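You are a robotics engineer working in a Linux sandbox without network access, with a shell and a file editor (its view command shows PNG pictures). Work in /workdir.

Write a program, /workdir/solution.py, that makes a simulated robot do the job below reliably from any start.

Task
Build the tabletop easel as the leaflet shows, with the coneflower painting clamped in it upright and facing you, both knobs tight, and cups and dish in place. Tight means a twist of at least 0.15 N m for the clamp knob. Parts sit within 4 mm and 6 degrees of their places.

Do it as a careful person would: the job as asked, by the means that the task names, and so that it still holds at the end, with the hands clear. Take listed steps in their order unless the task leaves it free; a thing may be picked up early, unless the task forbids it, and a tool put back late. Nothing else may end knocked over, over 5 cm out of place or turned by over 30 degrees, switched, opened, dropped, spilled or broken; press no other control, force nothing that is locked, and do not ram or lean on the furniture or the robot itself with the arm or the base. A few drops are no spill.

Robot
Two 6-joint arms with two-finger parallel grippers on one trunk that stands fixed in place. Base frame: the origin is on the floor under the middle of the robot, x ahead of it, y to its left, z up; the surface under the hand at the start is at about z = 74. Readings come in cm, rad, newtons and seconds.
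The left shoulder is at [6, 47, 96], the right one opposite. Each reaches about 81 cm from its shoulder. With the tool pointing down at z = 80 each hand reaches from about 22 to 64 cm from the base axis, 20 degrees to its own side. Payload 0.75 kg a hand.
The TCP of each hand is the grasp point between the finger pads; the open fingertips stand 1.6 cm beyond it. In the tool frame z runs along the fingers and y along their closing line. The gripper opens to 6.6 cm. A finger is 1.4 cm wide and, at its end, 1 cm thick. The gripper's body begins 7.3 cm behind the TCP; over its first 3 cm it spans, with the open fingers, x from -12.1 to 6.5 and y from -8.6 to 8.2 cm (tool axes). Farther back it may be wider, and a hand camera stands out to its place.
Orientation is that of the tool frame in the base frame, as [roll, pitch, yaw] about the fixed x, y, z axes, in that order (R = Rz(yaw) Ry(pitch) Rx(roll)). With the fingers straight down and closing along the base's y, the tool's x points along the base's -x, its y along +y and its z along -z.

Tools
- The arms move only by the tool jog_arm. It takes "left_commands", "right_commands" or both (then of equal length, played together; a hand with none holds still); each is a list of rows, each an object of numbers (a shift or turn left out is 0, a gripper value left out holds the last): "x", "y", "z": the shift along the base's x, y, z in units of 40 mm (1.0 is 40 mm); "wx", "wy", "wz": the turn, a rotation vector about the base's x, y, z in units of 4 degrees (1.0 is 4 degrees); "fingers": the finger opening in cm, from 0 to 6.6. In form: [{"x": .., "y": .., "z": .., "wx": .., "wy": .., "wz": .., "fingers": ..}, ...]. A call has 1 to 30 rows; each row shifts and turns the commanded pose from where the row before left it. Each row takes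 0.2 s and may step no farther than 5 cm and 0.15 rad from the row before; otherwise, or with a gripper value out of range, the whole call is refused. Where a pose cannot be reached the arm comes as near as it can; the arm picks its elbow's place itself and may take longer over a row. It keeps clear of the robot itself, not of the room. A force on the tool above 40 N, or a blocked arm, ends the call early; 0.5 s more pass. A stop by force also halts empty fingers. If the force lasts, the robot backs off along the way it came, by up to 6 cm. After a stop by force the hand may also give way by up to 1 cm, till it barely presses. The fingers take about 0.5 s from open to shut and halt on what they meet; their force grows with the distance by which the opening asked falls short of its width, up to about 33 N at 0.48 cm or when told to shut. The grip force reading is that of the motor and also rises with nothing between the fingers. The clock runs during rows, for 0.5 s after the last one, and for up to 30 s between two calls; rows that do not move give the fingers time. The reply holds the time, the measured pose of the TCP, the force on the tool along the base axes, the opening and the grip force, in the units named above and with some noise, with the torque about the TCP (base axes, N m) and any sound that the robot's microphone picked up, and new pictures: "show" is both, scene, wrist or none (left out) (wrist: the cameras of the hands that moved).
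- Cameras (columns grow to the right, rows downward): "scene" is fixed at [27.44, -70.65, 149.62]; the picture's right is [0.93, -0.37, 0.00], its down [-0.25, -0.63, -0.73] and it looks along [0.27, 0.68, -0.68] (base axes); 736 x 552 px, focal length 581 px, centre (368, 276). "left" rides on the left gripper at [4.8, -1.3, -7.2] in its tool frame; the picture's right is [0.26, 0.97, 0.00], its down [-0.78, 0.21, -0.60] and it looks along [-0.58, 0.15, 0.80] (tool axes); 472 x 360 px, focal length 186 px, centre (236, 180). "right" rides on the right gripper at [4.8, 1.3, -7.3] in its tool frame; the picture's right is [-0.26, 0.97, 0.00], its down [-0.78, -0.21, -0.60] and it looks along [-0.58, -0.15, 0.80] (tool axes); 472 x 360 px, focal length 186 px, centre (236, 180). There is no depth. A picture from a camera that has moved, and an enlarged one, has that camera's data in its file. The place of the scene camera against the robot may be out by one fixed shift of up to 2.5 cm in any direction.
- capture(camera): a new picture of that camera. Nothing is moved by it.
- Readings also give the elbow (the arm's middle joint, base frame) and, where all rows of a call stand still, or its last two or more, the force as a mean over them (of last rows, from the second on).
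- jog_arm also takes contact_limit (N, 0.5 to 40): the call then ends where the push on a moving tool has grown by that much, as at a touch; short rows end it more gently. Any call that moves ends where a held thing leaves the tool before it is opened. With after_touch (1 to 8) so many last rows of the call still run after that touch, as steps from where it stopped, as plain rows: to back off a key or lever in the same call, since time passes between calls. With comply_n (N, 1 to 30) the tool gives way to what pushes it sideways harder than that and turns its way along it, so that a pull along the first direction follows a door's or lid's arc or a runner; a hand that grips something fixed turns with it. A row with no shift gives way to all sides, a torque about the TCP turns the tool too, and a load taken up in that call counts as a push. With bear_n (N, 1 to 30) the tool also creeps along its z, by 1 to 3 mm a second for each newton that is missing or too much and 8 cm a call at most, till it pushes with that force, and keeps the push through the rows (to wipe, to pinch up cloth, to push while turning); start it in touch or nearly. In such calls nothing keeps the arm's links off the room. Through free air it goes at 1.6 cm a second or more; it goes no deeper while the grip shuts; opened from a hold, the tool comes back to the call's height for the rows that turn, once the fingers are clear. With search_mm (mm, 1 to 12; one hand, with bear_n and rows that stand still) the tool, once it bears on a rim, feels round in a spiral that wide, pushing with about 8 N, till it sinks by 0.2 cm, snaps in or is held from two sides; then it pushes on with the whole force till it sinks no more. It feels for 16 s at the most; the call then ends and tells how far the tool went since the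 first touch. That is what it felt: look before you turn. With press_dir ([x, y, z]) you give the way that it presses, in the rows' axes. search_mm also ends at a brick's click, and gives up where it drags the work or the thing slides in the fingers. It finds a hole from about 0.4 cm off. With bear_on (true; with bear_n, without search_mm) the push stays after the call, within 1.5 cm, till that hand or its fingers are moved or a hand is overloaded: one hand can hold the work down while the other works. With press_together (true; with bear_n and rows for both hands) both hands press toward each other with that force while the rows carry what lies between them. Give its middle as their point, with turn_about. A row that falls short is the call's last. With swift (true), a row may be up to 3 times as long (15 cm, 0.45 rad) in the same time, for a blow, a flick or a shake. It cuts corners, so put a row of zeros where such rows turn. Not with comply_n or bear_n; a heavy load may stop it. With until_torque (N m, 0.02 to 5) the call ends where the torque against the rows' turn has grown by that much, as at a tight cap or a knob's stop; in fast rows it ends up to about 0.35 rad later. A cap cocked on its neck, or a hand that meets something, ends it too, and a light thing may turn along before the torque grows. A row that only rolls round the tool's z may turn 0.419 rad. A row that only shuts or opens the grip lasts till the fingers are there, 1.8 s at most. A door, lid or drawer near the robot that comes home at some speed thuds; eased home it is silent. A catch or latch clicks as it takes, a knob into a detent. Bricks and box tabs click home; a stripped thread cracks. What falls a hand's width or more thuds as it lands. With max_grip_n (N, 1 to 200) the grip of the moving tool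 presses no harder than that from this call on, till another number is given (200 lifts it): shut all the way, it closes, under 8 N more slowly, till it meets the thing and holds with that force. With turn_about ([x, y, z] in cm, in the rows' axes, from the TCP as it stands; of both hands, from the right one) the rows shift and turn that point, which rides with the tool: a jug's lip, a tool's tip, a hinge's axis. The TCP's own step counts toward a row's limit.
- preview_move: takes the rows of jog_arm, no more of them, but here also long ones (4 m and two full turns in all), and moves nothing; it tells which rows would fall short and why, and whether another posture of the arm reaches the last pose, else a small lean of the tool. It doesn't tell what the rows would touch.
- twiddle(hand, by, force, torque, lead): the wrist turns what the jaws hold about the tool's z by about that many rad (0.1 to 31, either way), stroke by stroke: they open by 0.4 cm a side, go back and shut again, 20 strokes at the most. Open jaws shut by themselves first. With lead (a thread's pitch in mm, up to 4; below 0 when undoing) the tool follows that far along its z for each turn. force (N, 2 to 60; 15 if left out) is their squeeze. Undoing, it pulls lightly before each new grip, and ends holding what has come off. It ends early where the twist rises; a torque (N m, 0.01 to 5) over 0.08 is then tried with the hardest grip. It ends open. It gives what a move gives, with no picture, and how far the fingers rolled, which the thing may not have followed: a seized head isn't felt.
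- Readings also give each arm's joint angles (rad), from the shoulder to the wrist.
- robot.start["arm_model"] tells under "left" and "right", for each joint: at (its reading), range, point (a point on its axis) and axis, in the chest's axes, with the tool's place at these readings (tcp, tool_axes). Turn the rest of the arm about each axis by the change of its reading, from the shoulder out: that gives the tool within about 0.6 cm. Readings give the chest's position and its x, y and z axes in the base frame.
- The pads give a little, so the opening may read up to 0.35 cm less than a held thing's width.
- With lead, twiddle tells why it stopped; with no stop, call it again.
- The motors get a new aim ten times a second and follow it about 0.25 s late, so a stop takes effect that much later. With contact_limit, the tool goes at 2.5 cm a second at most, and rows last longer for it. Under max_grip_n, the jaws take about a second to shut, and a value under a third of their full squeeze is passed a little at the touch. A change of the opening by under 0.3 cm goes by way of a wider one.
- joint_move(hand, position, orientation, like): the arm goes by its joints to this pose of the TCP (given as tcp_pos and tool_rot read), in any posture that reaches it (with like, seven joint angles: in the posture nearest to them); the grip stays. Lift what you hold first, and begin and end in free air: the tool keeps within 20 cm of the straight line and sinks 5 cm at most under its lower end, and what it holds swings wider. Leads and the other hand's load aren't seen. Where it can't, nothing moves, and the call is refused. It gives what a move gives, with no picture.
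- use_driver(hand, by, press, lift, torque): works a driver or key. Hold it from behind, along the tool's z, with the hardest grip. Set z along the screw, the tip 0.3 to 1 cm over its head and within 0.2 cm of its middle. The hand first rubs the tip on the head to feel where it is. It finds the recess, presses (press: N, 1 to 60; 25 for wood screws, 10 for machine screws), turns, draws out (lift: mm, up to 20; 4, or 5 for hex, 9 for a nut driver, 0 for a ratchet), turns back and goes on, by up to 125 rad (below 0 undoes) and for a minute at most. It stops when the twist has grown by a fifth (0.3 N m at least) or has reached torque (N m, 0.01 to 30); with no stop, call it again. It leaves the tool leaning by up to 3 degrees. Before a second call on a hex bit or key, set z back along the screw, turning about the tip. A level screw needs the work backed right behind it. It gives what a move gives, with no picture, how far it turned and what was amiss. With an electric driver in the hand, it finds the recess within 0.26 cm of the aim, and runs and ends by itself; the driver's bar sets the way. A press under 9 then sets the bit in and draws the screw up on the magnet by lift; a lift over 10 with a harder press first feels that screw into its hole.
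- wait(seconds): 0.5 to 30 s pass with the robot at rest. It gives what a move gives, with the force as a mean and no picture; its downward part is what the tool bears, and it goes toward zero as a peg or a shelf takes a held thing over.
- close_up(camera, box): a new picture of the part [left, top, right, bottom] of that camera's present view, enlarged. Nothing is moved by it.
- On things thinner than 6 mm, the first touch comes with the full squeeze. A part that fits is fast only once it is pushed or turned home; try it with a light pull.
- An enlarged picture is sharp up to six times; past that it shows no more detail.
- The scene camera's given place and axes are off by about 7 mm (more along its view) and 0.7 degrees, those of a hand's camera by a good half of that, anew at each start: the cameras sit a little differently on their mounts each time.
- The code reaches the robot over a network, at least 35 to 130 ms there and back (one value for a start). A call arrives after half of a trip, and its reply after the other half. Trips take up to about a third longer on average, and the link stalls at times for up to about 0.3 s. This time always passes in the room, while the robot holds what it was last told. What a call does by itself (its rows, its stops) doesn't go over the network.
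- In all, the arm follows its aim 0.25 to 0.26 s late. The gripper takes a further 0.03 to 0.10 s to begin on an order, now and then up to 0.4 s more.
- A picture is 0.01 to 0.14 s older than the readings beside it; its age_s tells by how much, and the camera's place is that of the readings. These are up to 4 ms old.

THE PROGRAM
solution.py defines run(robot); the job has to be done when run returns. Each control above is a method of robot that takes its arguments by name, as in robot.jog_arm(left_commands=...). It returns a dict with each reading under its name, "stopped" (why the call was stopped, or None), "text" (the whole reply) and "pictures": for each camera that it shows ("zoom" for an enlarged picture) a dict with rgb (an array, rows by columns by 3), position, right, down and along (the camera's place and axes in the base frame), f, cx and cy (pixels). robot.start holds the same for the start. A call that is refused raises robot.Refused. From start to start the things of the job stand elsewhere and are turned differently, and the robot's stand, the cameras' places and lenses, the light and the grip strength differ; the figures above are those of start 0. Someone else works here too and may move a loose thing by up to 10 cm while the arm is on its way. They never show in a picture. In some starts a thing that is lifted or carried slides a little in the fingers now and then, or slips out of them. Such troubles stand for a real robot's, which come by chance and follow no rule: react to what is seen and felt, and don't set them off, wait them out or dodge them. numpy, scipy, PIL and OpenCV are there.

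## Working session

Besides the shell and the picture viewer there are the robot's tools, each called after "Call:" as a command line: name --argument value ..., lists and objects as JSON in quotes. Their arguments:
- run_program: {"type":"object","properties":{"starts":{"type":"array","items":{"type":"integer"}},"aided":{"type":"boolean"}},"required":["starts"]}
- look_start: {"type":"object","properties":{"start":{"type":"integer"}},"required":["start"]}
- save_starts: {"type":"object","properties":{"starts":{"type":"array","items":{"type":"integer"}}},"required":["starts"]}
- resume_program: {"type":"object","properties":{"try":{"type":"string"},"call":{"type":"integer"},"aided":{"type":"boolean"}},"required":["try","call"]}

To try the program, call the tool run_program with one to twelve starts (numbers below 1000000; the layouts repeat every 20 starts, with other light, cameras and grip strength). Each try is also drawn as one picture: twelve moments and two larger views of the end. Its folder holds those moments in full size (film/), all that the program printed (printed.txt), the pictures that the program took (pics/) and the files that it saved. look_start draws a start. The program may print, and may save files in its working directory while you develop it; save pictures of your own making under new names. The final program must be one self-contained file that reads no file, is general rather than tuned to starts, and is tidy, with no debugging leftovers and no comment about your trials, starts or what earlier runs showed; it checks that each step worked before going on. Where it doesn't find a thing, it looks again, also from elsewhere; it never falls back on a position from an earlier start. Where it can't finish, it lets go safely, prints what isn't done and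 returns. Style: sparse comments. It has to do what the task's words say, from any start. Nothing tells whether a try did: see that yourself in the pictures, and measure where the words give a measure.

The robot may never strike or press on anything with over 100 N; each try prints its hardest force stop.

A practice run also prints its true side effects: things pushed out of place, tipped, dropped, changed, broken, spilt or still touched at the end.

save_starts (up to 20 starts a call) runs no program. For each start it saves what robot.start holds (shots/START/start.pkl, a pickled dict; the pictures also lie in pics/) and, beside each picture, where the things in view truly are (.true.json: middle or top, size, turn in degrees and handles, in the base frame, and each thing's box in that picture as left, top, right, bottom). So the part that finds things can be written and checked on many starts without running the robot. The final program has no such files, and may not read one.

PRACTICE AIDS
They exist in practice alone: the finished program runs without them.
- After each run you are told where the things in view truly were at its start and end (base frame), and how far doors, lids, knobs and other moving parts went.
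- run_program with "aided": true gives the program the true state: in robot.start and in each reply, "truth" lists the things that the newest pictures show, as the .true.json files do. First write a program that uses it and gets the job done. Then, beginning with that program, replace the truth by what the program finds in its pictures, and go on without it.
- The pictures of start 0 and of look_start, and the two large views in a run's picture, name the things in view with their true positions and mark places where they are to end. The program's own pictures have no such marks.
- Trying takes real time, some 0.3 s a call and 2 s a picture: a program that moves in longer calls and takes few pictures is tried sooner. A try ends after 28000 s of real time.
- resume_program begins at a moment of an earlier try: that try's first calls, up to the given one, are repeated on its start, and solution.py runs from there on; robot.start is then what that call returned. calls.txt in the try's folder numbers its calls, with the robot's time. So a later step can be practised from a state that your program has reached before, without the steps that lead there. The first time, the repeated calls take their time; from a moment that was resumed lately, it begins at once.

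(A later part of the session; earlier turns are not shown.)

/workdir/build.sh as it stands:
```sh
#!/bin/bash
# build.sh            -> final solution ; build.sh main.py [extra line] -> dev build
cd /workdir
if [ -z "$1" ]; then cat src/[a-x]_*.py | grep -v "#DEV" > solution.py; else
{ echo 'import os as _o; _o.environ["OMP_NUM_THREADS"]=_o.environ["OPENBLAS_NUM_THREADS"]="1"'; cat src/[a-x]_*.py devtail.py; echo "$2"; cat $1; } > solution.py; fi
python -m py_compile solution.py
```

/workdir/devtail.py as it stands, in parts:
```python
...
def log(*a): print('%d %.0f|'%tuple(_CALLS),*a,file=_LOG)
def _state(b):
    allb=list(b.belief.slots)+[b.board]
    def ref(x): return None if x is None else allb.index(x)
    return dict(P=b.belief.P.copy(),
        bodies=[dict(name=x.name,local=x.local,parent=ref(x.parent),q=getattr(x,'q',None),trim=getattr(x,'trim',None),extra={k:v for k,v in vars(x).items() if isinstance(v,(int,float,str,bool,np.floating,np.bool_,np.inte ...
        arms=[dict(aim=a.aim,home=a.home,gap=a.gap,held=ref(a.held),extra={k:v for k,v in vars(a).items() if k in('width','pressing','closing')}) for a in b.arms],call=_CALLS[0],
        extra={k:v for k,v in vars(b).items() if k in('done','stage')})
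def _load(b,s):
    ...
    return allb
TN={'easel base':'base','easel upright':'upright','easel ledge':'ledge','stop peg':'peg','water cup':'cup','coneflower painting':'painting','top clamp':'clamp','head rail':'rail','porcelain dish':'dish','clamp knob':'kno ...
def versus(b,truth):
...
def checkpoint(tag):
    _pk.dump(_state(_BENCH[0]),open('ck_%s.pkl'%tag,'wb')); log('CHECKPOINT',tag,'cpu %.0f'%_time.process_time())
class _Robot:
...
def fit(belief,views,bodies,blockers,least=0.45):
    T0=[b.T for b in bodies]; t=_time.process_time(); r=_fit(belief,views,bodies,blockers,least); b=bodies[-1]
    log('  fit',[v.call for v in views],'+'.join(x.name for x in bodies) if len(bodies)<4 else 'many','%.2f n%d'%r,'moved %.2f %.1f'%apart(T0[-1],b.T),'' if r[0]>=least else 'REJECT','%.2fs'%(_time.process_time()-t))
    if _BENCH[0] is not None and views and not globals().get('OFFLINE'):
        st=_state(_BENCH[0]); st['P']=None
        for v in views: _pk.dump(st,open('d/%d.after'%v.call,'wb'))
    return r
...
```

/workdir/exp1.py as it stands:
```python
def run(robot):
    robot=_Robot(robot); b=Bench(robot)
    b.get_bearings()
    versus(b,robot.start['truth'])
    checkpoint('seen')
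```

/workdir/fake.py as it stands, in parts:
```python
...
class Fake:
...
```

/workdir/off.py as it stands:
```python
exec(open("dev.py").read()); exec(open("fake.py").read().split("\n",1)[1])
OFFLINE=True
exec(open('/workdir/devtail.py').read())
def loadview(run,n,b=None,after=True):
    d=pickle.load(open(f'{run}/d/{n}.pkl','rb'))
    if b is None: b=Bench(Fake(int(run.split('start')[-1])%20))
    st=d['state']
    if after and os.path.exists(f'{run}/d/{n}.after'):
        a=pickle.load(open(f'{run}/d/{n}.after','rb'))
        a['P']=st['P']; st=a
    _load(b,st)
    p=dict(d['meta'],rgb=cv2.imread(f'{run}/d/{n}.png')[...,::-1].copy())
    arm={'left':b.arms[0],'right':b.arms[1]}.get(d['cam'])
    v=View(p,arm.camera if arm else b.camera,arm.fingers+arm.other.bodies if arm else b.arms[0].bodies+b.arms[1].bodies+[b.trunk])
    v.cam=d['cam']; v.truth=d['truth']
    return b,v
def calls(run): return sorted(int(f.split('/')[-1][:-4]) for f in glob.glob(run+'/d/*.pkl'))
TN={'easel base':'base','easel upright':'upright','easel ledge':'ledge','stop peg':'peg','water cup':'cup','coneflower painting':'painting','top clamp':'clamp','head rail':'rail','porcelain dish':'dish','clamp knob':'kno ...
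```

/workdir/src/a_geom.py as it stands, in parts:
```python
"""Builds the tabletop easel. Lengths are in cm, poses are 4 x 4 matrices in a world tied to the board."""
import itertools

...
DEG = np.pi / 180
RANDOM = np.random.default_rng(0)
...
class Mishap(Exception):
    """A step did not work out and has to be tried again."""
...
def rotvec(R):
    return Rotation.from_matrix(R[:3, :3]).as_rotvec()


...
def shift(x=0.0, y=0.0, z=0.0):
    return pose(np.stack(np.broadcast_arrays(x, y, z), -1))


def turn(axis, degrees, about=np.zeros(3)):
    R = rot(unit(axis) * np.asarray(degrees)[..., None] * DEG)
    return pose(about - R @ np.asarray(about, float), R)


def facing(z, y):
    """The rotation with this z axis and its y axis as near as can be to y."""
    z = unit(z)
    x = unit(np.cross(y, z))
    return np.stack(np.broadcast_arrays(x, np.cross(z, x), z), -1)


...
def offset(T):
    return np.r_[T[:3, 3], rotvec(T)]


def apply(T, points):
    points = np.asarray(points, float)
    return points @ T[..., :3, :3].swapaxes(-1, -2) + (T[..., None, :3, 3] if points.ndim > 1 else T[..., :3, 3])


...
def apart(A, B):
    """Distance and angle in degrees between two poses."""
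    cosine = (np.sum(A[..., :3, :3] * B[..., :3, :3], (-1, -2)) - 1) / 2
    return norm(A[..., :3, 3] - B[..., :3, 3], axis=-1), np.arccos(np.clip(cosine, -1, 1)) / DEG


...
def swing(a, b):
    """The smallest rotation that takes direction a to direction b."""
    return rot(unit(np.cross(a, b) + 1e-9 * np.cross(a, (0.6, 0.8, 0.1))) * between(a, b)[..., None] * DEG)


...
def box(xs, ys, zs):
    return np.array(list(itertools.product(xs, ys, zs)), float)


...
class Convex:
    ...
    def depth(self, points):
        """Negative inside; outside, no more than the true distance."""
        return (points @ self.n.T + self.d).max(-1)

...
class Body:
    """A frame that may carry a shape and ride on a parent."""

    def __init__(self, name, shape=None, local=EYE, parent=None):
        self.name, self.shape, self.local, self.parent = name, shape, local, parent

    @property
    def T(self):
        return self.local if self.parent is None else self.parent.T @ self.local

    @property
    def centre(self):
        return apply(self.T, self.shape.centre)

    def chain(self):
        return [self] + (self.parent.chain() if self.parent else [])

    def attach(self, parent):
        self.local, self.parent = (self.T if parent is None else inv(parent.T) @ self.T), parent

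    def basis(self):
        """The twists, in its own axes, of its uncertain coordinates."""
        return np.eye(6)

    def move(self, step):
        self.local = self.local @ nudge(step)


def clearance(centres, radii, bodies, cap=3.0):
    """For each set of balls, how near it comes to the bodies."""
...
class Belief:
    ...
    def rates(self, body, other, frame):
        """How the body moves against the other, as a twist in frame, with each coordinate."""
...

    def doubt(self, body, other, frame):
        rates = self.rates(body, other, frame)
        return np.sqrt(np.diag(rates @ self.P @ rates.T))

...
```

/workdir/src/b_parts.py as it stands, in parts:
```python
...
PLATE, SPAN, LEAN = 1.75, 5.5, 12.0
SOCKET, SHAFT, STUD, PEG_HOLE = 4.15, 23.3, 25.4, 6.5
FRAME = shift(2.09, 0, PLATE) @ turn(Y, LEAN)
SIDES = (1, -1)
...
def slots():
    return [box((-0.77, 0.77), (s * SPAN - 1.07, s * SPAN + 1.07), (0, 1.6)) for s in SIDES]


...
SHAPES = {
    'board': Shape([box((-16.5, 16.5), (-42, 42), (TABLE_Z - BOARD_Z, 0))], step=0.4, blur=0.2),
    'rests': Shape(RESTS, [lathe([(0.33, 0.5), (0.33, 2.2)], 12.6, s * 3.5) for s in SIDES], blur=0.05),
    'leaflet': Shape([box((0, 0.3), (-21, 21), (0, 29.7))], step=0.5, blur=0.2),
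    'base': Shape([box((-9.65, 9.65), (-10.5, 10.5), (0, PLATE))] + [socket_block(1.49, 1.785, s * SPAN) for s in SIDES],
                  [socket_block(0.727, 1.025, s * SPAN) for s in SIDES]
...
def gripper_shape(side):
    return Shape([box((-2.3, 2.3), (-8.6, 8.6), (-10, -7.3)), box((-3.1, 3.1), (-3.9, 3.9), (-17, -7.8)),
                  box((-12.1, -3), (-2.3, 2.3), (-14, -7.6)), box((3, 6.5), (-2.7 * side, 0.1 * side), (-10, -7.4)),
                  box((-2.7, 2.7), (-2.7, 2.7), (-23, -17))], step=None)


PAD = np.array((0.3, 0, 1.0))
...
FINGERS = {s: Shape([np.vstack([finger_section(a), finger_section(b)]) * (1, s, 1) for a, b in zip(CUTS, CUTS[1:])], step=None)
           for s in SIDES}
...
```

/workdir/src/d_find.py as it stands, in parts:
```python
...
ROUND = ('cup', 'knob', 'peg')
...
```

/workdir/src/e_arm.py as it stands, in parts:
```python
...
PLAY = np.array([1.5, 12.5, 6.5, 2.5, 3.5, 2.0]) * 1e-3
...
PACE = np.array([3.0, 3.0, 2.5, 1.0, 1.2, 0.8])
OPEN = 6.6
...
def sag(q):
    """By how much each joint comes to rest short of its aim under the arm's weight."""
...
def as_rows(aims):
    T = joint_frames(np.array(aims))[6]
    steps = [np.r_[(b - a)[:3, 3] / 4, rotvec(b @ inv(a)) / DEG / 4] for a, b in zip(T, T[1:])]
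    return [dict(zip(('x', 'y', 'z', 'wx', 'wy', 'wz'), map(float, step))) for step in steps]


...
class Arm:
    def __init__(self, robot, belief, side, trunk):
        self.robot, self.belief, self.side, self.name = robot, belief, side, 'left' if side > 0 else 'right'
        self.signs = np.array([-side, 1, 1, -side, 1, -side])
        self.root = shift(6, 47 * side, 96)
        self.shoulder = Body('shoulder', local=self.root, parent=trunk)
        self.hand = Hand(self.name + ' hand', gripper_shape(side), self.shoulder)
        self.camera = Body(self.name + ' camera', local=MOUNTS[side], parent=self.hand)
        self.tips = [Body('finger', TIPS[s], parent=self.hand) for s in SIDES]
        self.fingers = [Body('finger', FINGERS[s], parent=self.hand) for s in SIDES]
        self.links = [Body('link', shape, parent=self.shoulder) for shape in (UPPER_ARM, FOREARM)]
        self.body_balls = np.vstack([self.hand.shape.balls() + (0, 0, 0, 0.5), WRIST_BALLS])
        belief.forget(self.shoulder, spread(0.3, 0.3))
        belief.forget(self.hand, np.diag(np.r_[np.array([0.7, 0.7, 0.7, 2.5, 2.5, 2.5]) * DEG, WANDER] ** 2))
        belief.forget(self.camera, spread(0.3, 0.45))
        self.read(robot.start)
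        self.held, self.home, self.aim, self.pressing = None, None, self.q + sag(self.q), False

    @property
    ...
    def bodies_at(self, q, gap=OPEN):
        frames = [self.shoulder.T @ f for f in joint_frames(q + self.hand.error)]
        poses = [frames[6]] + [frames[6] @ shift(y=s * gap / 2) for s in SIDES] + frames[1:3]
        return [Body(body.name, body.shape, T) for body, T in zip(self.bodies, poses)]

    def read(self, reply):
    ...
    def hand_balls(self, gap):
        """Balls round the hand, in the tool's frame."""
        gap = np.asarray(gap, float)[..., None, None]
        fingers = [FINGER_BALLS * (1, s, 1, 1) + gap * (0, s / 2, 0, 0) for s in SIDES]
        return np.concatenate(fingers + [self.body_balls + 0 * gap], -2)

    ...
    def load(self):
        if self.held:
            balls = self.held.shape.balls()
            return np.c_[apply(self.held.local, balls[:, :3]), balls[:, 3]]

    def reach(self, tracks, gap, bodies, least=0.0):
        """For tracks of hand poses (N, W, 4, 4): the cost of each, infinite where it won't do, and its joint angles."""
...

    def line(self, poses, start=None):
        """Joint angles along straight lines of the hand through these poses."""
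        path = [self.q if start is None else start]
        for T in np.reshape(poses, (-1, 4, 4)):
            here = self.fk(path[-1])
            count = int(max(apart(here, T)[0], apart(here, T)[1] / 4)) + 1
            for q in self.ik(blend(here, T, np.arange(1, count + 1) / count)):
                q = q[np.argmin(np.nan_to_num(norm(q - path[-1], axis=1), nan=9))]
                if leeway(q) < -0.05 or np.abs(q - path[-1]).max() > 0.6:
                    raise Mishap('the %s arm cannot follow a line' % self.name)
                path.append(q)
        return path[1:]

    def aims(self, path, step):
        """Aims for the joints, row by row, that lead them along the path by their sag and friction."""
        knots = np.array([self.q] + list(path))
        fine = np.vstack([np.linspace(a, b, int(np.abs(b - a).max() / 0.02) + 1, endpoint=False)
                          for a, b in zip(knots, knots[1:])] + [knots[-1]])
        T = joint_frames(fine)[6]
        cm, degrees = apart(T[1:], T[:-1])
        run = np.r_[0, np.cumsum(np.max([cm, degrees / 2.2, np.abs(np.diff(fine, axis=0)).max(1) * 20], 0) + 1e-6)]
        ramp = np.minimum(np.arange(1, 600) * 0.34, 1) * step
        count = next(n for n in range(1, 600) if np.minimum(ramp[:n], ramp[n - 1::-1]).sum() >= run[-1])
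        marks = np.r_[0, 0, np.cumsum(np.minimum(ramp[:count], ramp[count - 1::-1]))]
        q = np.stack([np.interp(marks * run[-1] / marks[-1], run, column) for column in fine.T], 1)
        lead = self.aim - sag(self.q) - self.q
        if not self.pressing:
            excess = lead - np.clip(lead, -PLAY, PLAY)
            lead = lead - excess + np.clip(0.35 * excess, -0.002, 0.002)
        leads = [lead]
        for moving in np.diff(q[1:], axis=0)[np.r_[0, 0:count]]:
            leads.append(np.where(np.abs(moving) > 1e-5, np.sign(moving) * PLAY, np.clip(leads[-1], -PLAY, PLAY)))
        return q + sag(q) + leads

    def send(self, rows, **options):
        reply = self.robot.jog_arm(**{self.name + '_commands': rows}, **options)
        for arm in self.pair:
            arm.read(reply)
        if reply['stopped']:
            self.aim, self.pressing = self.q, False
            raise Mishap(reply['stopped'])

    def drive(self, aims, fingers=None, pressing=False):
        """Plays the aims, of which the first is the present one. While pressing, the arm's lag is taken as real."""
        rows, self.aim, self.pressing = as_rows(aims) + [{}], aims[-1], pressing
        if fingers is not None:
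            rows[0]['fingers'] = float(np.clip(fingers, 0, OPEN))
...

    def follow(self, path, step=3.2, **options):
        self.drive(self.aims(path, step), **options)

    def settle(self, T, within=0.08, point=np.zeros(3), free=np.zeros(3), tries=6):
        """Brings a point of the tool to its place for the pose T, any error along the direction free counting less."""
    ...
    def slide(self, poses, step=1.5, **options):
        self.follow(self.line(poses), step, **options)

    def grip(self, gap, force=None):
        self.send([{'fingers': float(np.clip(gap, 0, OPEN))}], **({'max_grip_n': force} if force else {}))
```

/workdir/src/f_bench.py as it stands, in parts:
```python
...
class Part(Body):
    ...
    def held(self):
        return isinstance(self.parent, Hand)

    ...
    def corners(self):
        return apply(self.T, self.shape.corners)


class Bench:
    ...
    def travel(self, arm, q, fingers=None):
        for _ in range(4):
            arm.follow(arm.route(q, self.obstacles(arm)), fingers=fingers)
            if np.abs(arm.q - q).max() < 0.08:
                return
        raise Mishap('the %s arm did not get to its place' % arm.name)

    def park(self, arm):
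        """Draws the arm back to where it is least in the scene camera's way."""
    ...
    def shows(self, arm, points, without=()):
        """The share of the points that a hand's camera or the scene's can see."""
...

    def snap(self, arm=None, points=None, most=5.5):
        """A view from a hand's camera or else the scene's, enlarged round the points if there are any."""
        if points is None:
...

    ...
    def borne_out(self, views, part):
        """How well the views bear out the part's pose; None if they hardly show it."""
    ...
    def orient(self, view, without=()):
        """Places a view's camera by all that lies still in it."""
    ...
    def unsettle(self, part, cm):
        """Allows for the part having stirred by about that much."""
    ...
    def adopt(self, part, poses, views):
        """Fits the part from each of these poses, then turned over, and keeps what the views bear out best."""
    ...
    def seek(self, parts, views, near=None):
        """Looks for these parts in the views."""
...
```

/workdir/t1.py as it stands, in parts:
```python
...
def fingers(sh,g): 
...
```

View /workdir/start0/pics/000_scene.png

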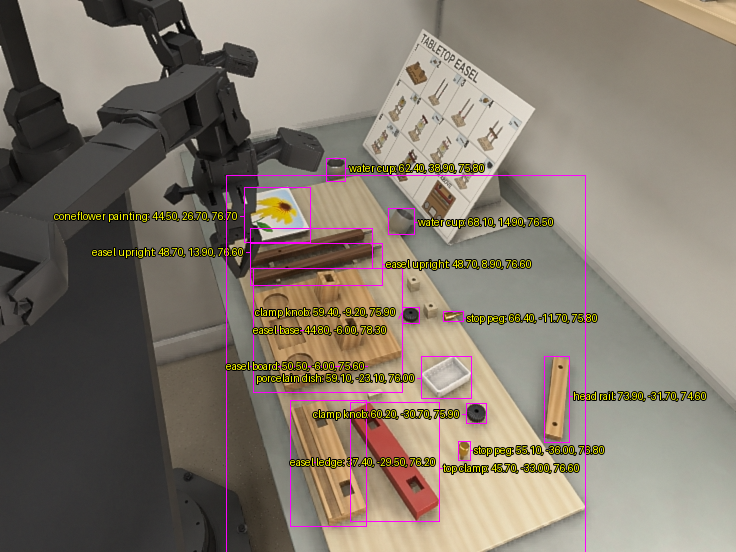

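```bash
cd /workdir && python - <<'E'
import re
p='src/e_arm.py'; s=open(p).read()
s=s.replace("""        self.held, self.home, self.aim, self.pressing = None, None, self.q + sag(self.q), False
""","""        self.held, self.home, self.target, self.aim = None, None, None, self.q + sag(self.q)
""")
s=s.replace("""    @property
    def bodies(self):
        return [self.hand]""","""    @property
    def origin(self):
        \"\"\"Where the next path begins: while the arm presses on something, where it is trying to get to.\"\"\"
        return self.q if self.target is None else self.target

    @property
    def bodies(self):
        return [self.hand]""")
s=s.replace("""    def line(self, poses, start=None):
        \"\"\"Joint angles along straight lines of the hand through these poses.\"\"\"
        path = [self.q if start is None else start]""","""    def line(self, poses):
        \"\"\"Joint angles along straight lines of the hand through these poses.\"\"\"
        path = [self.origin]""")
s=s.replace("knots = np.array([self.q] + list(path))","knots = np.array([self.origin] + list(path))")
s=s.replace("""        lead = self.aim - sag(self.q) - self.q
        if not self.pressing:
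            excess = lead - np.clip(lead, -PLAY, PLAY)
            lead = lead - excess + np.clip(0.35 * excess, -0.002, 0.002)
        leads = [lead]
""","""        lead = self.aim - sag(self.origin) - self.origin
        excess = lead - np.clip(lead, -PLAY, PLAY)
        leads = [lead - excess + np.clip(0.35 * excess, -0.002, 0.002)]
""")
s=s.replace("""            self.aim, self.pressing = self.q, False
            raise Mishap(reply['stopped'])

    def drive(self, aims, fingers=None, pressing=False):
        \"\"\"Plays the aims, of which the first is the present one. While pressing, the arm's lag is taken as real.\"\"\"
        rows, self.aim, self.pressing = as_rows(aims) + [{}], aims[-1], pressing
""","""            self.aim, self.target = self.q, None
            raise Mishap(reply['stopped'])
        return reply

    def drive(self, aims, fingers=None, target=None):
        \"\"\"Plays the aims, of which the first is the present one.\"\"\"
        rows, self.aim, self.target = as_rows(aims) + [{}], aims[-1], target
""")
s=s.replace("""    def follow(self, path, step=3.2, **options):
        self.drive(self.aims(path, step), **options)
""","""    def follow(self, path, step=3.2, fingers=None, pressing=False):
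        self.drive(self.aims(path, step), fingers, path[-1] if pressing else None)
""")
open(p,'w').write(s)
p='src/a_geom.py'; s=open(p).read()
s=s.replace("""    def attach(self, parent):
        self.local, self.parent = (self.T if parent is None else inv(parent.T) @ self.T), parent

""","")
s=s.replace("""    def doubt(self, body, other, frame):""","""    def attach(self, body, parent):
        \"\"\"Lets the body ride on another parent from now on.\"\"\"
        change = np.eye(len(self.P))
        change[self.slots[body]] = self.rates(body, parent, body.T)
        self.P = change @ self.P @ change.T
        body.local, body.parent = (body.T if parent is None else inv(parent.T) @ body.T), parent

    def doubt(self, body, other, frame):""")
open(p,'w').write(s)
p='devtail.py'; s=open(p).read()
s=s.replace("in('width','pressing','closing')","in('width','target','closing')")
s=s.replace("    _pk.dump(_state(_BENCH[0]),open('ck_%s.pkl'%tag,'wb'))","    _pk.dump(dict(_state(_BENCH[0]),pictures=_BENCH[0].robot.start['pictures']),open('ck_%s.pkl'%tag,'wb'))")
s+='''
def resumed(robot,ck,cls):
    s=_pk.load(open('/workdir/runs/'+ck+'.pkl','rb')); now=robot.start
    robot=_Robot(robot); st=_pk.load(open('/workdir/shots/%d/start.pkl'%(int(ck.split('start')[1].split('/')[0])%20),'rb'))
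    robot.start=dict(st,pictures=s.get('pictures',st['pictures'])); b=cls(robot); _load(b,s); _CALLS[0]=s['call']
    if 'left_tcp_pos' in now:
        for a in b.arms: a.read(now)
    return b
def guarded(f):
    import traceback
    try: f()
    except Exception: log(traceback.format_exc()); print('EXC',traceback.format_exc()[-300:])
'''
open(p,'w').write(s)
E
cat > src/g_handling.py <<'E'


# ---------------------------------------------------------------- ways to hold the parts

STEPS = (-6, -4, -2, 0, 2, 4, 6)
SPINS = turn(Z, np.arange(0, 360, 15))
# For each grip: the point between the pads, the line that they close along, and the width.
GRIPS = {
    'base': [(apply(FRAME, (0, s * SPAN, SOCKET - 1.3)), Y, 3.57) for s in SIDES],
    'upright': [((0, 0, z), axis, width) for z in range(6, 23, 3) for axis, width in ((Y, 1.98), (X, 1.38))],
    'peg': [((0, 0, 0.85), Y, 1.4), ((0, 0, -1.2), Y, 0.57)],
    'ledge': [((-1.05, y, 0.9), X, 5.1) for y in STEPS] + [((-1.75, y, 1.14), Z, 2.28) for y in STEPS],
    'painting': [((0, s * 7.2, z), X, 0.4) for s in SIDES for z in (3, 5.5, 8)]
    + [((0, y, z), X, 0.4) for y in (-5, 0, 5) for z in (0.8, 10.2)],
    'clamp': [((-0.2, y, 0.85), X, 3.4) for y in STEPS] + [((0.3, y, 0.8), Z, 1.6) for y in STEPS],
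    'rail': [((0, y, 0.72), X, 2.4) for y in STEPS[1:-1]] + [((0, y, 0.6), Z, 1.2) for y in STEPS[1:-1]],
    'knob': [((0, 0, 1.05), Y, 2.68), ((0.3, 0, 0.8), Z, 1.6)],
    'cup': [((0, 0, 2.5), Y, 4.2)],
    'dish': [((0, y, 1.4), X, 4.4) for y in (-1.5, 0, 1.5)],
}
GRAMS = {'base': 50, 'upright': 45, 'ledge': 95, 'painting': 40, 'clamp': 65, 'rail': 28}
WIDER, LOOSE = 1.6, 0.8


class Holds:
    """Poses G of the tool in a part's frame, by kind of hold and by the part's symmetries."""

    def __init__(self, name, G, width):
        self.name, self.width = name, np.asarray(width, float)
        self.G = (SPINS if name in ROUND else SPINS[::12 if name in ('rail', 'dish') else 24]) @ G[:, None]
        self.cost = 0.003 * GRAMS.get(name, 20) * norm(apply(G, PAD) - SHAPES[name].centre, axis=1)


@functools.cache
def all_holds(name):
    shape, G, widths = SHAPES[name], [], []
    points = shape.P[np.unique(shape.P // min(0.7, shape.radius / 6), axis=0, return_index=True)[1]]
    for point, axis, width in GRIPS[name]:
        turns = (turn(Y, np.arange(0, 360, 15))[:, None] @ SPINS[::12]).reshape(-1, 4, 4)
        poses = pose(point, facing(np.roll(axis, 1), axis)) @ turns @ pose(-PAD)
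        local = apply(inv(poses), points)
        room = [solid.depth(local) - 0.7 for solid in gripper_shape(1).solids + gripper_shape(-1).solids]
        room += [solid.depth(local - (0, s * (width / 2 + 0.15), 0)) for s in SIDES for solid in FINGERS[s].solids]
        poses = poses[np.min(room, (0, 2)) > 0]
        G, widths = G + list(poses), widths + [width] * len(poses)
    return Holds(name, np.array(G), widths)


class Place:
    """Where a part goes. It goes in along way, in its own axes, for depth; the bodies in sight show where."""

    def __init__(self, where, way, depth, sight, mouths):
        self.where, self.way, self.depth, self.sight, self.mouths = where, way, depth, sight, np.array(mouths, float)

    def pose(self, out=0.0):
        return self.where() @ pose(-np.multiply.outer(out, self.way))


# ---------------------------------------------------------------- picking, handing over and putting in

class Hands(Bench):
    def holder(self, part):
        return next((arm for arm in self.arms if arm.held is part), None)

    def scenery(self, part):
        return self.fixed + [p for p in self.parts if p is not part and not p.held]

    def approaches(self, arm, part, holds):
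        """Costs and joint angles, by hold and symmetry, of picking the part up."""
        T = (part.T @ holds.G).reshape(-1, 1, 4, 4)
        tracks = np.concatenate([T @ shift(z=np.array((-7, -3, 0))), shift(z=3) @ T], 1)
        gaps = np.repeat(np.minimum(holds.width + WIDER, OPEN), holds.G.shape[1])
        cost, q = arm.reach(tracks, gaps, self.scenery(part), 0.05)
        cost += 0.08 * np.nan_to_num(norm((q[:, 0] - arm.q) * PACE, axis=1))
        return cost.reshape(holds.G.shape[:2]), q[:, 0].reshape(*holds.G.shape[:2], 6)

    def deliveries(self, arm, part, holds, place):
        """Costs and joint angles, by hold and symmetry, of putting the part in its place and drawing back."""
        T = place.pose(np.linspace(place.depth + 2, 0, 2 + int(place.depth / 3))) @ holds.G.reshape(-1, 1, 4, 4)
        tracks = np.concatenate([T, T[:, -1:] @ shift(z=np.array((-2, -5)))], 1)
        cost, q = arm.reach(tracks, np.repeat(holds.width + LOOSE, holds.G.shape[1]), self.scenery(part), 0.05)
        return cost.reshape(holds.G.shape[:2]), q[:, 0].reshape(*holds.G.shape[:2], 6)

    def crowding(self, arm, G, width, holds):
        """The cost of each hold for the other hand while this one has the hold G."""
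        bodies = [Body('hand', body.shape, G @ shift(y=s * (width + LOOSE) / 2))
                  for body, s in zip([arm.hand] + arm.fingers, (0, 1, -1))]
        balls = arm.other.hand_balls(np.minimum(holds.width + WIDER, OPEN))[:, None]
        room = clearance(apply(holds.G, balls[..., :3]), balls[..., 3], bodies)
        return np.where(room > 0.5, 1 / np.maximum(room, 0.5), np.inf)

    def meeting(self, part, giver, given, taken, width):
        """The cost and both arms' joint angles for a handover from the hold given to the hold taken."""
        R = Rotation.random(1500, RANDOM).as_matrix()
        R = swing(R[:, :, 2], Z) @ R if part.name in ('cup', 'dish') else R
        T = pose(RANDOM.uniform((24, -16, 82), (46, 16, 104), (1500, 3)), R) @ pose(-part.shape.centre)
        balls, bodies = part.shape.balls(), self.scenery(part)
        T = T[clearance(apply(T, balls[:, :3]), balls[:, 3], bodies) > 2.5]
        backs = shift(z=np.array((0, -3, -6)))
        mine, q = giver.reach((T @ given)[:, None] @ backs, width[0] + LOOSE, bodies, 1.5)
        T, mine, q = T[mine < np.inf], mine[mine < np.inf], q[mine < np.inf]
        theirs, r = giver.other.reach((T @ taken)[:, None] @ backs, width[1] + WIDER, bodies, 1.5)
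        cost = mine + theirs + 0.08 * (apply(T, part.shape.centre)[:, 2] - 82)
        for i in np.argsort(cost)[:min(np.isfinite(cost).sum(), 8)]:
            if min(giver.other.room(r[i], width[1] + WIDER, giver.bodies_at(q[i, 0], width[0])).min(),
                   giver.room(q[i], width[0] + LOOSE, giver.other.bodies_at(r[i, 0], width[1])).min()) > 0.3:
                return cost[i], q[i, 0], r[i, 2]
        return np.inf, None, None

    def plan(self, part, place):
        """The cheapest way to go on: its cost, the first arm, its hold, width and joint angles, and a handover or None."""
        holds, holder = all_holds(part.name), self.holder(part)
        firsts = Holds(part.name, inv(part.local)[None], [holder.width]) if holder else holds
        starts = {holder: (np.zeros((1, 1)), holder.q[None, None])} if holder else {
            arm: self.approaches(arm, part, holds) for arm in self.arms}
        options, ends = [], {}

        def option(arm, k, cost, handover=None):
            j = starts[arm][0][k].argmin()
            options.append((cost, arm, firsts.G[k, j], firsts.width[k], starts[arm][1][k, j], handover))

        for arm, (start, _) in starts.items():
            ends[arm] = self.deliveries(arm, part, firsts, place)[0].min(1) + firsts.cost
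            option(arm, np.argmin(start.min(1) + ends[arm]), np.min(start.min(1) + ends[arm]))
        if min(options, key=first)[0] > 7 and part is not self.base:
            ends = {arm: self.deliveries(arm, part, holds, place)[0].min(1) + holds.cost for arm in self.arms} if holder else ends
            pairs = []
            for arm, (start, _) in starts.items():
                onward, start = ends[arm.other], start.min(1) + firsts.cost
                for k in np.argsort(ends[arm])[:0 if np.isfinite(onward).sum() > 9 else 6]:
                    back = self.crowding(arm, holds.G[k, 0], holds.width[k], holds).min(1)
                    onward = np.minimum(onward, ends[arm][k] + back + holds.cost + 8)
                some = np.argsort(onward)[:min(np.isfinite(onward).sum(), 120)]
                seconds = Holds(part.name, holds.G[some, 0], holds.width[some])
                for k in np.argsort(start)[:min(np.isfinite(start).sum() * len(some), 20)]:
                    cost = start[k] + onward[some, None] + self.crowding(arm, firsts.G[k, 0], firsts.width[k], seconds)
                    for i in np.argsort(cost.min(1))[:8 if holder else 2]:
                        pairs.append((cost[i].min(), arm, k, seconds.G[i, cost[i].argmin()], seconds.width[i]))
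            for cost, arm, k, G, width in sorted(pairs, key=first)[:24]:
                if cost + 4.5 < min(options, key=first)[0]:
                    extra, *angles = self.meeting(part, arm, firsts.G[k, 0], G, (firsts.width[k], width))
                    option(arm, k, cost + extra + 2, (G, width, *angles))
        log('PLAN',part.name,[(round(o[0],1),o[1].name[0],o[5] is not None) for o in sorted(options,key=first)[:4]]) #DEV
        if min(options, key=first)[0] == np.inf:
            raise Mishap('no way was found to bring the %s to its place' % part.name)
        return min(options, key=first)[1:]

    def fetch(self, part, place):
        """Gets the part into a hand that can put it in its place, and returns that arm."""
        for _ in range(6):
            arm, G, width, q, handover = self.plan(part, place)
            log('   hold',arm.name,apply(G,PAD),'z',G[:3,2],'y',G[:3,1],'q',q) #DEV
            if not part.held:
                self.pick(arm, part, G, width, q)
            elif handover:
                self.hand_over(arm, part, *handover)
            else:
                return arm
        raise Mishap('the %s could not be taken hold of' % part.name)

    def views(self, arms, points, part):
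        """Enlarged views of the points from the scene's camera and these arms', if they show any of them."""
        return [self.snap(arm, points) for arm in arms + [None] if self.shows(arm, points, self.parts) > 0.1]

    def look_at(self, arm, part):
        """Sharpens the pose of a part that the hand is near."""
        views = self.views([arm], part.corners, part)
        self.unsettle(part, 0.1)
        if not self.fit(views, [part], 0.55):
            part.known = False
            raise Mishap('the %s is not where it was' % part.name)

    def identify(self, arm, part):
        """Makes sure from close by how the part lies, or finds where it has gone."""
        wide, T = self.snap(arm), part.T
        self.orient(wide, [part])
        views = self.views([arm], apply(T, part.shape.corners) + RANDOM.normal(size=part.shape.corners.shape) * 0.5, part)
        part.found = False
        if not (self.adopt(part, [(T, 1)], views) and self.borne_out(views, part) > 0.7):
            part.found = False
            self.seek([part], views + [wide], apply(T, part.shape.centre))
        if not part.found:
            raise Mishap('the %s has gone' % part.name)
        part.known = True
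        return norm(part.centre - apply(T, part.shape.centre)) < 0.6 and apart(T, part.T)[1] < 10

    def close_on(self, arm, part, G, width):
        arm.slide(part.T @ G @ shift(z=-2.6), 2)
        self.look_at(arm, part)
        arm.settle(part.T @ G @ shift(z=-2.2), 0.2, PAD, arm.T[:3, 2])
        arm.slide(part.T @ G, 1)
        arm.settle(part.T @ G, 0.13, PAD, tries=3)
        log('   closing, off by',apply(inv(part.T@G)@arm.T,PAD)-PAD) #DEV
        arm.grip(0)
        log('   gap %.2f for %.2f'%(arm.gap,width)) #DEV
        if not max(width - 0.5, 0.06) < arm.gap < width + 0.35:
            arm.grip(width + WIDER)
            arm.slide(arm.T @ shift(z=-5))
            raise Mishap('the %s was not gripped' % part.name)

    def take(self, arm, part, G, width):
        arm.held, arm.width = part, width
        self.belief.attach(part, arm.hand)
        expected = part.local @ G
        part.local = shift(y=-apply(expected, PAD)[1]) @ pose(PAD, swing(expected[:3, 1], Y)) @ pose(-PAD) @ part.local
        self.unsettle(part, 0.15)

    def let_go(self, arm, parent=None, back=5):
        part, arm.held = arm.held, None
        if part:
            self.belief.attach(part, parent)
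        arm.grip(arm.width + LOOSE)
        arm.slide(arm.T @ shift(z=-back))

    def pick(self, arm, part, G, width, q):
        self.park(arm.other)
        self.travel(arm, q, width + WIDER)
        if self.identify(arm, part):
            self.close_on(arm, part, G, width)
            self.take(arm, part, G, width)
            arm.slide(shift(z=3) @ arm.T, 1)
            self.check_hold(arm)

    def check_hold(self, arm):
        """Finds how the part sits in the fingers."""
        part, views = arm.held, self.views([arm], arm.held.corners, arm.held)
        for cm in (0.1, 0.6, 1.2):
            self.unsettle(part, cm)
            if self.fit(views, [part], 0.6):
                return
        raise Mishap('the %s is not in the hand as it should be' % part.name)

    def hand_over(self, giver, part, G, width, q, r):
        taker = giver.other
        log('   to',apply(G,PAD),'z',G[:3,2],'y',G[:3,1]) #DEV
        self.park(taker)
        self.travel(giver, q)
        self.check_hold(giver)
        self.travel(taker, r, width + WIDER)
        self.look_at(taker, part)
        self.close_on(taker, part, G, width)
        giver.held = None
        self.take(taker, part, G, width)
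        self.let_go(giver, back=6)
        self.park(giver)
        self.check_hold(taker)
E
sed -i 's/^import itertools/import functools\nimport itertools/' src/a_geom.py
cat > t20.py <<'E'
exec(open("off.py").read())
def ck(run,tag='seen',cls=None):
    s=pickle.load(open(f'runs/{run}/ck_{tag}.pkl','rb')); b=(cls or Hands)(Fake(int(run.split('start')[1])%20)); _load(b,s); return b
for n in GRIPS:
    t=time.time(); h=all_holds(n); print(n,h.G.shape,'%.2f'%(time.time()-t))
for st in (0,2,3,13,16):
  b=ck('012_start%d'%st); print('== start',st,b.base.T[:3,3])
  E=lambda: b.base.T@FRAME
  def put(p,T): p.local=T; p.placed=True
  K=b.kit
  steps=[(K[1],Place(lambda:E()@shift(y=SPAN),-Z,SOCKET,[],[])),(K[2],Place(lambda:E()@shift(y=-SPAN),-Z,SOCKET,[],[])),
   (K[12],Place(lambda:E()@shift(-.7,SPAN,PEG_HOLE)@turn(Y,-90),-Z,2,[],[])),(K[13],Place(lambda:E()@shift(-.7,-SPAN,PEG_HOLE)@turn(Y,-90),-Z,2,[],[])),
   (K[5],Place(lambda:E()@shift(z=7.2),-Z,STUD-7.2,[],[])),(K[3],None),(K[4],Place(lambda:E()@shift(z=19.8),-Z,STUD-19.1,[],[])),(K[6],Place(lambda:E()@shift(z=SHAFT),-Z,2.1,[],[])),
   (K[10],Place(lambda:E()@shift(0,SPAN,24.5),-Z,.9,[],[])),(K[11],Place(lambda:E()@shift(0,-SPAN,24.5),-Z,.9,[],[])),
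   (K[7],Place(lambda:b.base.T@shift(-6.365,0,1.05),-Z,.7,[],[])),(K[8],Place(lambda:b.base.T@shift(-6.365,7.21,1.05),-Z,.7,[],[])),(K[9],Place(lambda:b.base.T@shift(-6.365,-7.21,1.05),-Z,.7,[],[]))]
  for p,pl in steps:
    if pl is None: put(p,E()@shift(-.9,0,8.8)); continue
    t=time.time()
    try:
        arm,G,w,q,h=b.plan(p,pl); print('     ',apply(G,PAD).round(1),'z',G[:3,2],'y',G[:3,1],*(() if h is None else ('->',apply(h[0],PAD).round(1),h[0][:3,2],h[0][:3,1])),'%.1fs'%(time.time()-t))
    except Mishap as e: print(e)
    put(p,pl.pose())
E
python t20.py 2>&1 | head -150
```

```text
base (52, 1, 4, 4) 0.30
upright (334, 1, 4, 4) 0.50
peg (80, 24, 4, 4) 0.07
ledge (445, 1, 4, 4) 0.88
painting (282, 1, 4, 4) 0.44
clamp (344, 1, 4, 4) 0.64
rail (386, 2, 4, 4) 0.32
knob (96, 24, 4, 4) 0.11
cup (48, 24, 4, 4) 0.05
dish (144, 2, 4, 4) 0.10
== start 0 [45.53 -5.88 75.22]
0 0| PLAN upright [(np.float64(2.4), 'l', False), (np.float64(inf), 'r', False)]
      [ 0.  0. 12.] z [0.97 0.   0.26] y [0. 1. 0.] 0.3s
0 0| PLAN upright [(np.float64(6.6), 'l', True), (np.float64(inf), 'l', False), (np.float64(inf), 'r', False)]
      [ 0.  0. 12.] z [0.87 0.   0.5 ] y [-0. -1.  0.] -> [ 0.  0. 15.] [ 0.    0.71 -0.71] [-1. -0. -0.] 1.2s
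0 0| PLAN peg [(np.float64(2.3), 'r', False), (np.float64(inf), 'l', False)]
      [-0.   0.   0.8] z [-0.  0. -1.] y [0.71 0.71 0.  ] 0.7s
0 0| PLAN peg [(np.float64(inf), 'l', False), (np.float64(inf), 'r', False)]
no way was found to bring the peg to its place
0 0| PLAN ledge [(np.float64(7.9), 'r', True), (np.float64(inf), 'l', False), (np.float64(inf), 'r', False)]
      [-1.   0.   0.9] z [ 0. -0. -1.] y [1. 0. 0.] -> [-1.   4.   0.9] [ 0.   -0.97 -0.26] [1. 0. 0.] 1.2s
0 0| PLAN clamp [(np.float64(2.6), 'r', False), (np.float64(inf), 'l', False)]
      [-0.2 -2.   0.8] z [ 0.    0.87 -0.5 ] y [-1. -0. -0.] 0.2s
0 0| PLAN rail [(np.float64(inf), 'l', False), (np.float64(inf), 'r', False)]
no way was found to bring the rail to its place
0 0| PLAN knob [(np.float64(inf), 'l', False), (np.float64(inf), 'r', False)]
no way was found to bring the knob to its place
0 0| PLAN knob [(np.float64(2.7), 'r', False), (np.float64(inf), 'l', False)]
      [0. 0. 1.] z [-0.18 -0.68 -0.71] y [ 0.97 -0.26 -0.  ] 1.0s
0 0| PLAN dish [(np.float64(inf), 'l', False), (np.float64(inf), 'r', False)]
no way was found to bring the dish to its place
0 0| PLAN cup [(np.float64(1.7), 'l', False), (np.float64(inf), 'r', False)]
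      [0.  0.  2.5] z [ 0.18  0.18 -0.97] y [-0.71  0.71  0.  ] 0.6s
0 0| PLAN cup [(np.float64(inf), 'l', False), (np.float64(inf), 'r', False)]
no way was found to bring the cup to its place
== start 2 [44.22 -7.31 75.19]
0 0| PLAN upright [(np.float64(2.2), 'l', False), (np.float64(inf), 'r', False)]
      [ 0.  0. 12.] z [1. 0. 0.] y [0. 1. 0.] 0.3s
0 0| PLAN upright [(np.float64(6.5), 'l', True), (np.float64(inf), 'l', False), (np.float64(inf), 'r', False)]
      [ 0.  0. 12.] z [0.87 0.   0.5 ] y [-0. -1.  0.] -> [ 0.  0. 15.] [ 0.    0.71 -0.71] [-1. -0. -0.] 1.2s
0 0| PLAN peg [(np.float64(3.2), 'l', False), (np.float64(inf), 'r', False)]
      [0.  0.  0.8] z [ 0.35 -0.35 -0.87] y [ 0.71  0.71 -0.  ] 0.6s
0 0| PLAN peg [(np.float64(3.6), 'l', False), (np.float64(inf), 'r', False)]
      [ 0.  -0.   0.8] z [-0.13  0.48 -0.87] y [0.97 0.26 0.  ] 0.7s
0 0| PLAN ledge [(np.float64(7.9), 'r', True), (np.float64(inf), 'l', False), (np.float64(inf), 'r', False)]
      [-1.   0.   0.9] z [ 0. -0. -1.] y [1. 0. 0.] -> [-1.   4.   0.9] [ 0.   -0.97 -0.26] [1. 0. 0.] 1.2s
0 0| PLAN clamp [(np.float64(2.8), 'r', False), (np.float64(inf), 'l', False)]
      [-0.2 -2.   0.8] z [ 0.    0.71 -0.71] y [-1. -0. -0.] 0.2s
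0 0| PLAN rail [(np.float64(8.5), 'r', True), (np.float64(inf), 'l', False), (np.float64(inf), 'r', False)]
      [0.  2.  0.7] z [ 0. -0. -1.] y [-1. -0.  0.] -> [-0.  -2.   0.7] [ 0.    0.97 -0.26] [-1.  0.  0.] 1.0s
0 0| PLAN knob [(np.float64(4.5), 'r', False), (np.float64(inf), 'l', False)]
      [0. 0. 1.] z [-0.71  0.   -0.71] y [ 0. -1. -0.] 0.7s
0 0| PLAN knob [(np.float64(inf), 'l', False), (np.float64(inf), 'r', False), (np.float64(inf), 'l', True), (np.float64(inf), 'l', True)]
no way was found to bring the knob to its place
0 0| PLAN dish [(np.float64(inf), 'l', False), (np.float64(inf), 'r', False)]
no way was found to bring the dish to its place
0 0| PLAN cup [(np.float64(1.5), 'l', False), (np.float64(inf), 'r', False)]
      [-0.   0.   2.5] z [-0.13 -0.22 -0.97] y [ 0.87 -0.5   0.  ] 0.7s
0 0| PLAN cup [(np.float64(2.0), 'l', False), (np.float64(inf), 'r', False)]
      [-0.   0.   2.5] z [ 0.5  -0.5  -0.71] y [ 0.71  0.71 -0.  ] 0.5s
== start 3 [37.85 -0.32 75.19]
0 0| PLAN upright [(np.float64(1.9), 'l', False), (np.float64(inf), 'r', False)]
      [ 0.  0. 12.] z [1. 0. 0.] y [0. 1. 0.] 0.3s
0 0| PLAN upright [(np.float64(2.3), 'l', False), (np.float64(inf), 'r', False)]
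      [ 0.  0. 12.] z [ 0.97  0.   -0.26] y [0. 1. 0.] 0.3s
0 0| PLAN peg [(np.float64(3.8), 'l', False), (np.float64(inf), 'r', False)]
      [-0.   0.   0.8] z [ 0.18 -0.68 -0.71] y [ 0.97  0.26 -0.  ] 0.5s
0 0| PLAN peg [(np.float64(2.8), 'l', False), (np.float64(inf), 'r', False)]
      [-0.   0.   0.8] z [-0.07  0.25 -0.97] y [-0.97 -0.26 -0.  ] 0.7s
0 0| PLAN ledge [(np.float64(8.1), 'r', True), (np.float64(inf), 'l', False), (np.float64(inf), 'r', False)]
      [-1.  -2.   0.9] z [ 0. -0. -1.] y [1. 0. 0.] -> [-1.   2.   0.9] [ 0. -1.  0.] [1. 0. 0.] 1.2s
0 0| PLAN clamp [(np.float64(8.3), 'r', True), (np.float64(inf), 'l', False), (np.float64(inf), 'r', False)]
      [-0.2 -2.   0.8] z [ 0. -0. -1.] y [-1. -0.  0.] -> [-0.2  2.   0.8] [ 0. -1.  0.] [-1.  0.  0.] 0.6s
0 0| PLAN rail [(np.float64(8.0), 'r', True), (np.float64(inf), 'l', False), (np.float64(inf), 'r', False)]
      [-0.   0.   0.7] z [ 0.  0. -1.] y [1. 0. 0.] -> [ 0.  -4.   0.7] [0. 1. 0.] [-1.  0. -0.] 1.1s
0 0| PLAN knob [(np.float64(3.0), 'l', False), (np.float64(inf), 'r', False)]
      [0. 0. 1.] z [ 0.71 -0.   -0.71] y [ 0.  1. -0.] 0.9s
0 0| PLAN knob [(np.float64(3.1), 'r', False), (np.float64(inf), 'l', False)]
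      [-0.  0.  1.] z [ 0.    0.71 -0.71] y [-1.  0. -0.] 0.8s
0 0| PLAN dish [(np.float64(inf), 'l', False), (np.float64(inf), 'r', False)]
no way was found to bring the dish to its place
0 0| PLAN cup [(np.float64(1.6), 'l', False), (np.float64(inf), 'r', False)]
      [-0.   0.   2.5] z [ 0.43 -0.25 -0.87] y [ 0.5   0.87 -0.  ] 0.4s
0 0| PLAN cup [(np.float64(1.7), 'l', False), (np.float64(inf), 'r', False)]
      [ 0.  -0.   2.5] z [ 0.    0.5  -0.87] y [-1.  0. -0.] 0.6s
== start 13 [46.24 -4.56 75.17]
0 0| PLAN upright [(np.float64(2.3), 'l', False), (np.float64(inf), 'r', False)]
      [ 0.  0. 12.] z [1. 0. 0.] y [0. 1. 0.] 0.2s
0 0| PLAN upright [(np.float64(6.5), 'l', True), (np.float64(inf), 'l', False), (np.float64(inf), 'r', False)]
      [ 0.  0. 12.] z [0.87 0.   0.5 ] y [0. 1. 0.] -> [ 0.  0. 15.] [ 0.    0.71 -0.71] [-1. -0. -0.] 1.0s
0 0| PLAN peg [(np.float64(2.7), 'l', False), (np.float64(inf), 'r', False)]
      [-0.   0.   0.8] z [-0.07  0.25 -0.97] y [-0.97 -0.26 -0.  ] 0.5s
0 0| PLAN peg [(np.float64(2.6), 'r', False), (np.float64(3.8), 'l', False)]
      [0.  0.  0.8] z [ 0. -0. -1.] y [0.5  0.87 0.  ] 0.6s
0 0| PLAN ledge [(np.float64(7.7), 'r', True), (np.float64(inf), 'l', False), (np.float64(inf), 'r', False)]
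      [-1.   0.   0.9] z [ 0. -0. -1.] y [1. 0. 0.] -> [-1.   4.   0.9] [ 0.   -0.97 -0.26] [1. 0. 0.] 1.1s
0 0| PLAN clamp [(np.float64(3.1), 'r', False), (np.float64(inf), 'l', False)]
      [-0.2 -2.   0.8] z [ 0.    0.87 -0.5 ] y [-1. -0. -0.] 0.2s
0 0| PLAN rail [(np.float64(inf), 'l', False), (np.float64(inf), 'r', False)]
no way was found to bring the rail to its place
0 0| PLAN knob [(np.float64(inf), 'l', False), (np.float64(inf), 'r', False)]
no way was found to bring the knob to its place
0 0| PLAN knob [(np.float64(inf), 'l', False), (np.float64(inf), 'r', False), (np.float64(inf), 'l', True), (np.float64(inf), 'l', True)]
no way was found to bring the knob to its place
0 0| PLAN dish [(np.float64(inf), 'l', False), (np.float64(inf), 'r', False)]
no way was found to bring the dish to its place
0 0| PLAN cup [(np.float64(1.5), 'l', False), (np.float64(inf), 'r', False)]
      [-0.   0.   2.5] z [-0.25 -0.07 -0.97] y [ 0.26 -0.97 -0.  ] 0.7s
0 0| PLAN cup [(np.float64(2.3), 'l', False), (np.float64(inf), 'r', False)]
      [0.  0.  2.5] z [-0.68 -0.18 -0.71] y [ 0.26 -0.97 -0.  ] 0.5s
== start 16 [37.18 -3.81 75.2 ]
0 0| PLAN upright [(np.float64(1.9), 'l', False), (np.float64(inf), 'r', False)]
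      [ 0.  0. 12.] z [1. 0. 0.] y [0. 1. 0.] 0.3s
0 0| PLAN upright [(np.float64(2.4), 'l', False), (np.float64(inf), 'r', False)]
      [ 0.  0. 12.] z [ 0.97  0.   -0.26] y [0. 1. 0.] 0.2s
0 0| PLAN peg [(np.float64(2.6), 'l', False), (np.float64(inf), 'r', False)]
      [0.  0.  0.8] z [-0.22 -0.13 -0.97] y [-0.5   0.87  0.  ] 0.7s
0 0| PLAN peg [(np.float64(3.3), 'l', False), (np.float64(inf), 'r', False)]
      [-0.   0.   0.8] z [-0.07 -0.25 -0.97] y [-0.97  0.26  0.  ] 0.6s
0 0| PLAN ledge [(np.float64(8.9), 'r', True), (np.float64(inf), 'l', False), (np.float64(inf), 'r', False)]
      [-1.  -2.   0.9] z [ 0. -0. -1.] y [1. 0. 0.] -> [-1.   2.   0.9] [ 0. -1.  0.] [1. 0. 0.] 1.1s
0 0| PLAN clamp [(np.float64(2.4), 'r', False), (np.float64(inf), 'l', False)]
      [-0.2 -2.   0.8] z [ 0.    0.71 -0.71] y [-1. -0. -0.] 0.2s
0 0| PLAN rail [(np.float64(inf), 'l', False), (np.float64(inf), 'r', False)]
no way was found to bring the rail to its place
0 0| PLAN knob [(np.float64(inf), 'l', False), (np.float64(inf), 'r', False), (np.float64(inf), 'r', True), (np.float64(inf), 'r', True)]
no way was found to bring the knob to its place
0 0| PLAN knob [(np.float64(inf), 'l', False), (np.float64(inf), 'r', False)]
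no way was found to bring the knob to its place
0 0| PLAN dish [(np.float64(inf), 'l', False), (np.float64(inf), 'r', False)]
no way was found to bring the dish to its place
0 0| PLAN cup [(np.float64(1.6), 'l', False), (np.float64(inf), 'r', False)]
      [0.  0.  2.5] z [-0.26  0.   -0.97] y [ 0. -1. -0.] 0.5s
0 0| PLAN cup [(np.float64(1.7), 'l', False), (np.float64(inf), 'r', False)]
      [0.  0.  2.5] z [-0.25 -0.43 -0.87] y [ 0.87 -0.5  -0.  ] 0.5s
```

```bash
cd /workdir && cat >> src/g_handling.py <<'E'

    def sight(self, arm, part, place, helper=False):
        """Measures how the held part lies against its place, and returns the doubt that is left across the way in."""
        views = []
        for mouth in place.mouths:
            ends = np.array([apply(part.T, mouth), apply(place.pose(place.depth), mouth)])
            views += self.views([arm, arm.other][:1 + helper], (ends[:, None] + box(*[(-1.4, 1.4)] * 3)).reshape(-1, 3), part)
        self.unsettle(part, 0.03)
        if not self.fit(views, place.sight + [part], 0.5):
            raise Mishap('the %s and its place do not look as they should' % part.name)
        doubt = max(norm(self.belief.doubt(part, place.sight[0], part.T @ pose(m))[:3] * (1 - np.abs(place.way))) for m in place.mouths)
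        log('   sight',len(views),'doubt %.3f'%doubt,'off',*[apply(inv(place.pose(place.depth))@part.T,m)-m for m in place.mouths],rotvec(inv(place.pose())@part.T)/DEG) #DEV
        return doubt

    def short(self, part, place):
        """How far the part is from home."""
        return apply(inv(part.T) @ place.pose(), place.mouths.mean(0)) @ place.way - place.mouths.mean(0) @ place.way

    def present(self, arm, part, place):
        """Brings the part to just before its place."""
        holds = Holds(part.name, inv(part.local)[None], [arm.width])
        cost, q = self.deliveries(arm, part, holds, place)
        part.local = inv(holds.G[0, cost.argmin()])
        self.unsettle(part, 0.05)
        self.travel(arm, q[0, cost.argmin()])
        self.check_hold(arm)
        self.sight(arm, part, place)
        for out, within in ((0.9, 0.15), (0.4, 0.06)):
            arm.settle(place.pose(place.depth + out) @ inv(part.local), within, apply(part.local, place.mouths.mean(0)), part.T[:3, :3] @ place.way)
            self.sight(arm, part, place)
E
cat > exp2.py <<'E'
def job(b,which=(1,2)):
    for k,s in zip(which,SIDES):
        p=b.kit[k]; pl=Place(lambda:b.base.T@FRAME@shift(y=s*SPAN),-Z,SOCKET,[b.base],[(0,0,0)])
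        arm=b.fetch(p,pl); checkpoint('held%d'%k)
        b.present(arm,p,pl); checkpoint('front%d'%k)
        for out in (SOCKET-0.7,SOCKET-2,0.5,-0.6,-1.2):
            arm.slide(pl.pose(out)@inv(p.local),0.5,pressing=True); log('PUSH',out,'short %.2f'%b.short(p,pl),'lat',(inv(pl.pose())@p.T)[:2,3],'F',arm.force)
            if b.short(p,pl)-out>0.45 and out>0:
                r=arm.send([{}]*3,bear_n=10,search_mm=4,press_dir=[float(v) for v in -p.T[:3,2]]); arm.target=None
                log(r['text'][:900]); log('short %.2f'%b.short(p,pl),'lat',(inv(pl.pose())@p.T)[:2,3])
        arm.slide(arm.T,0.5)
        b.sight(arm,p,pl)
        b.let_go(arm,b.base); b.unsettle(p,.2); b.fit(b.views([arm],p.corners,p),[b.base,p]); log('REST',offset(inv(pl.pose())@p.T)*(1,1,1,57,57,57))
        p.placed=True; checkpoint('in%d'%k)
def run(robot):
    b=resumed(robot,CK,Hands); guarded(lambda:job(b))
E
./build.sh exp2.py "CK='012_start3/ck_seen'"
```

```text
(no output)
```

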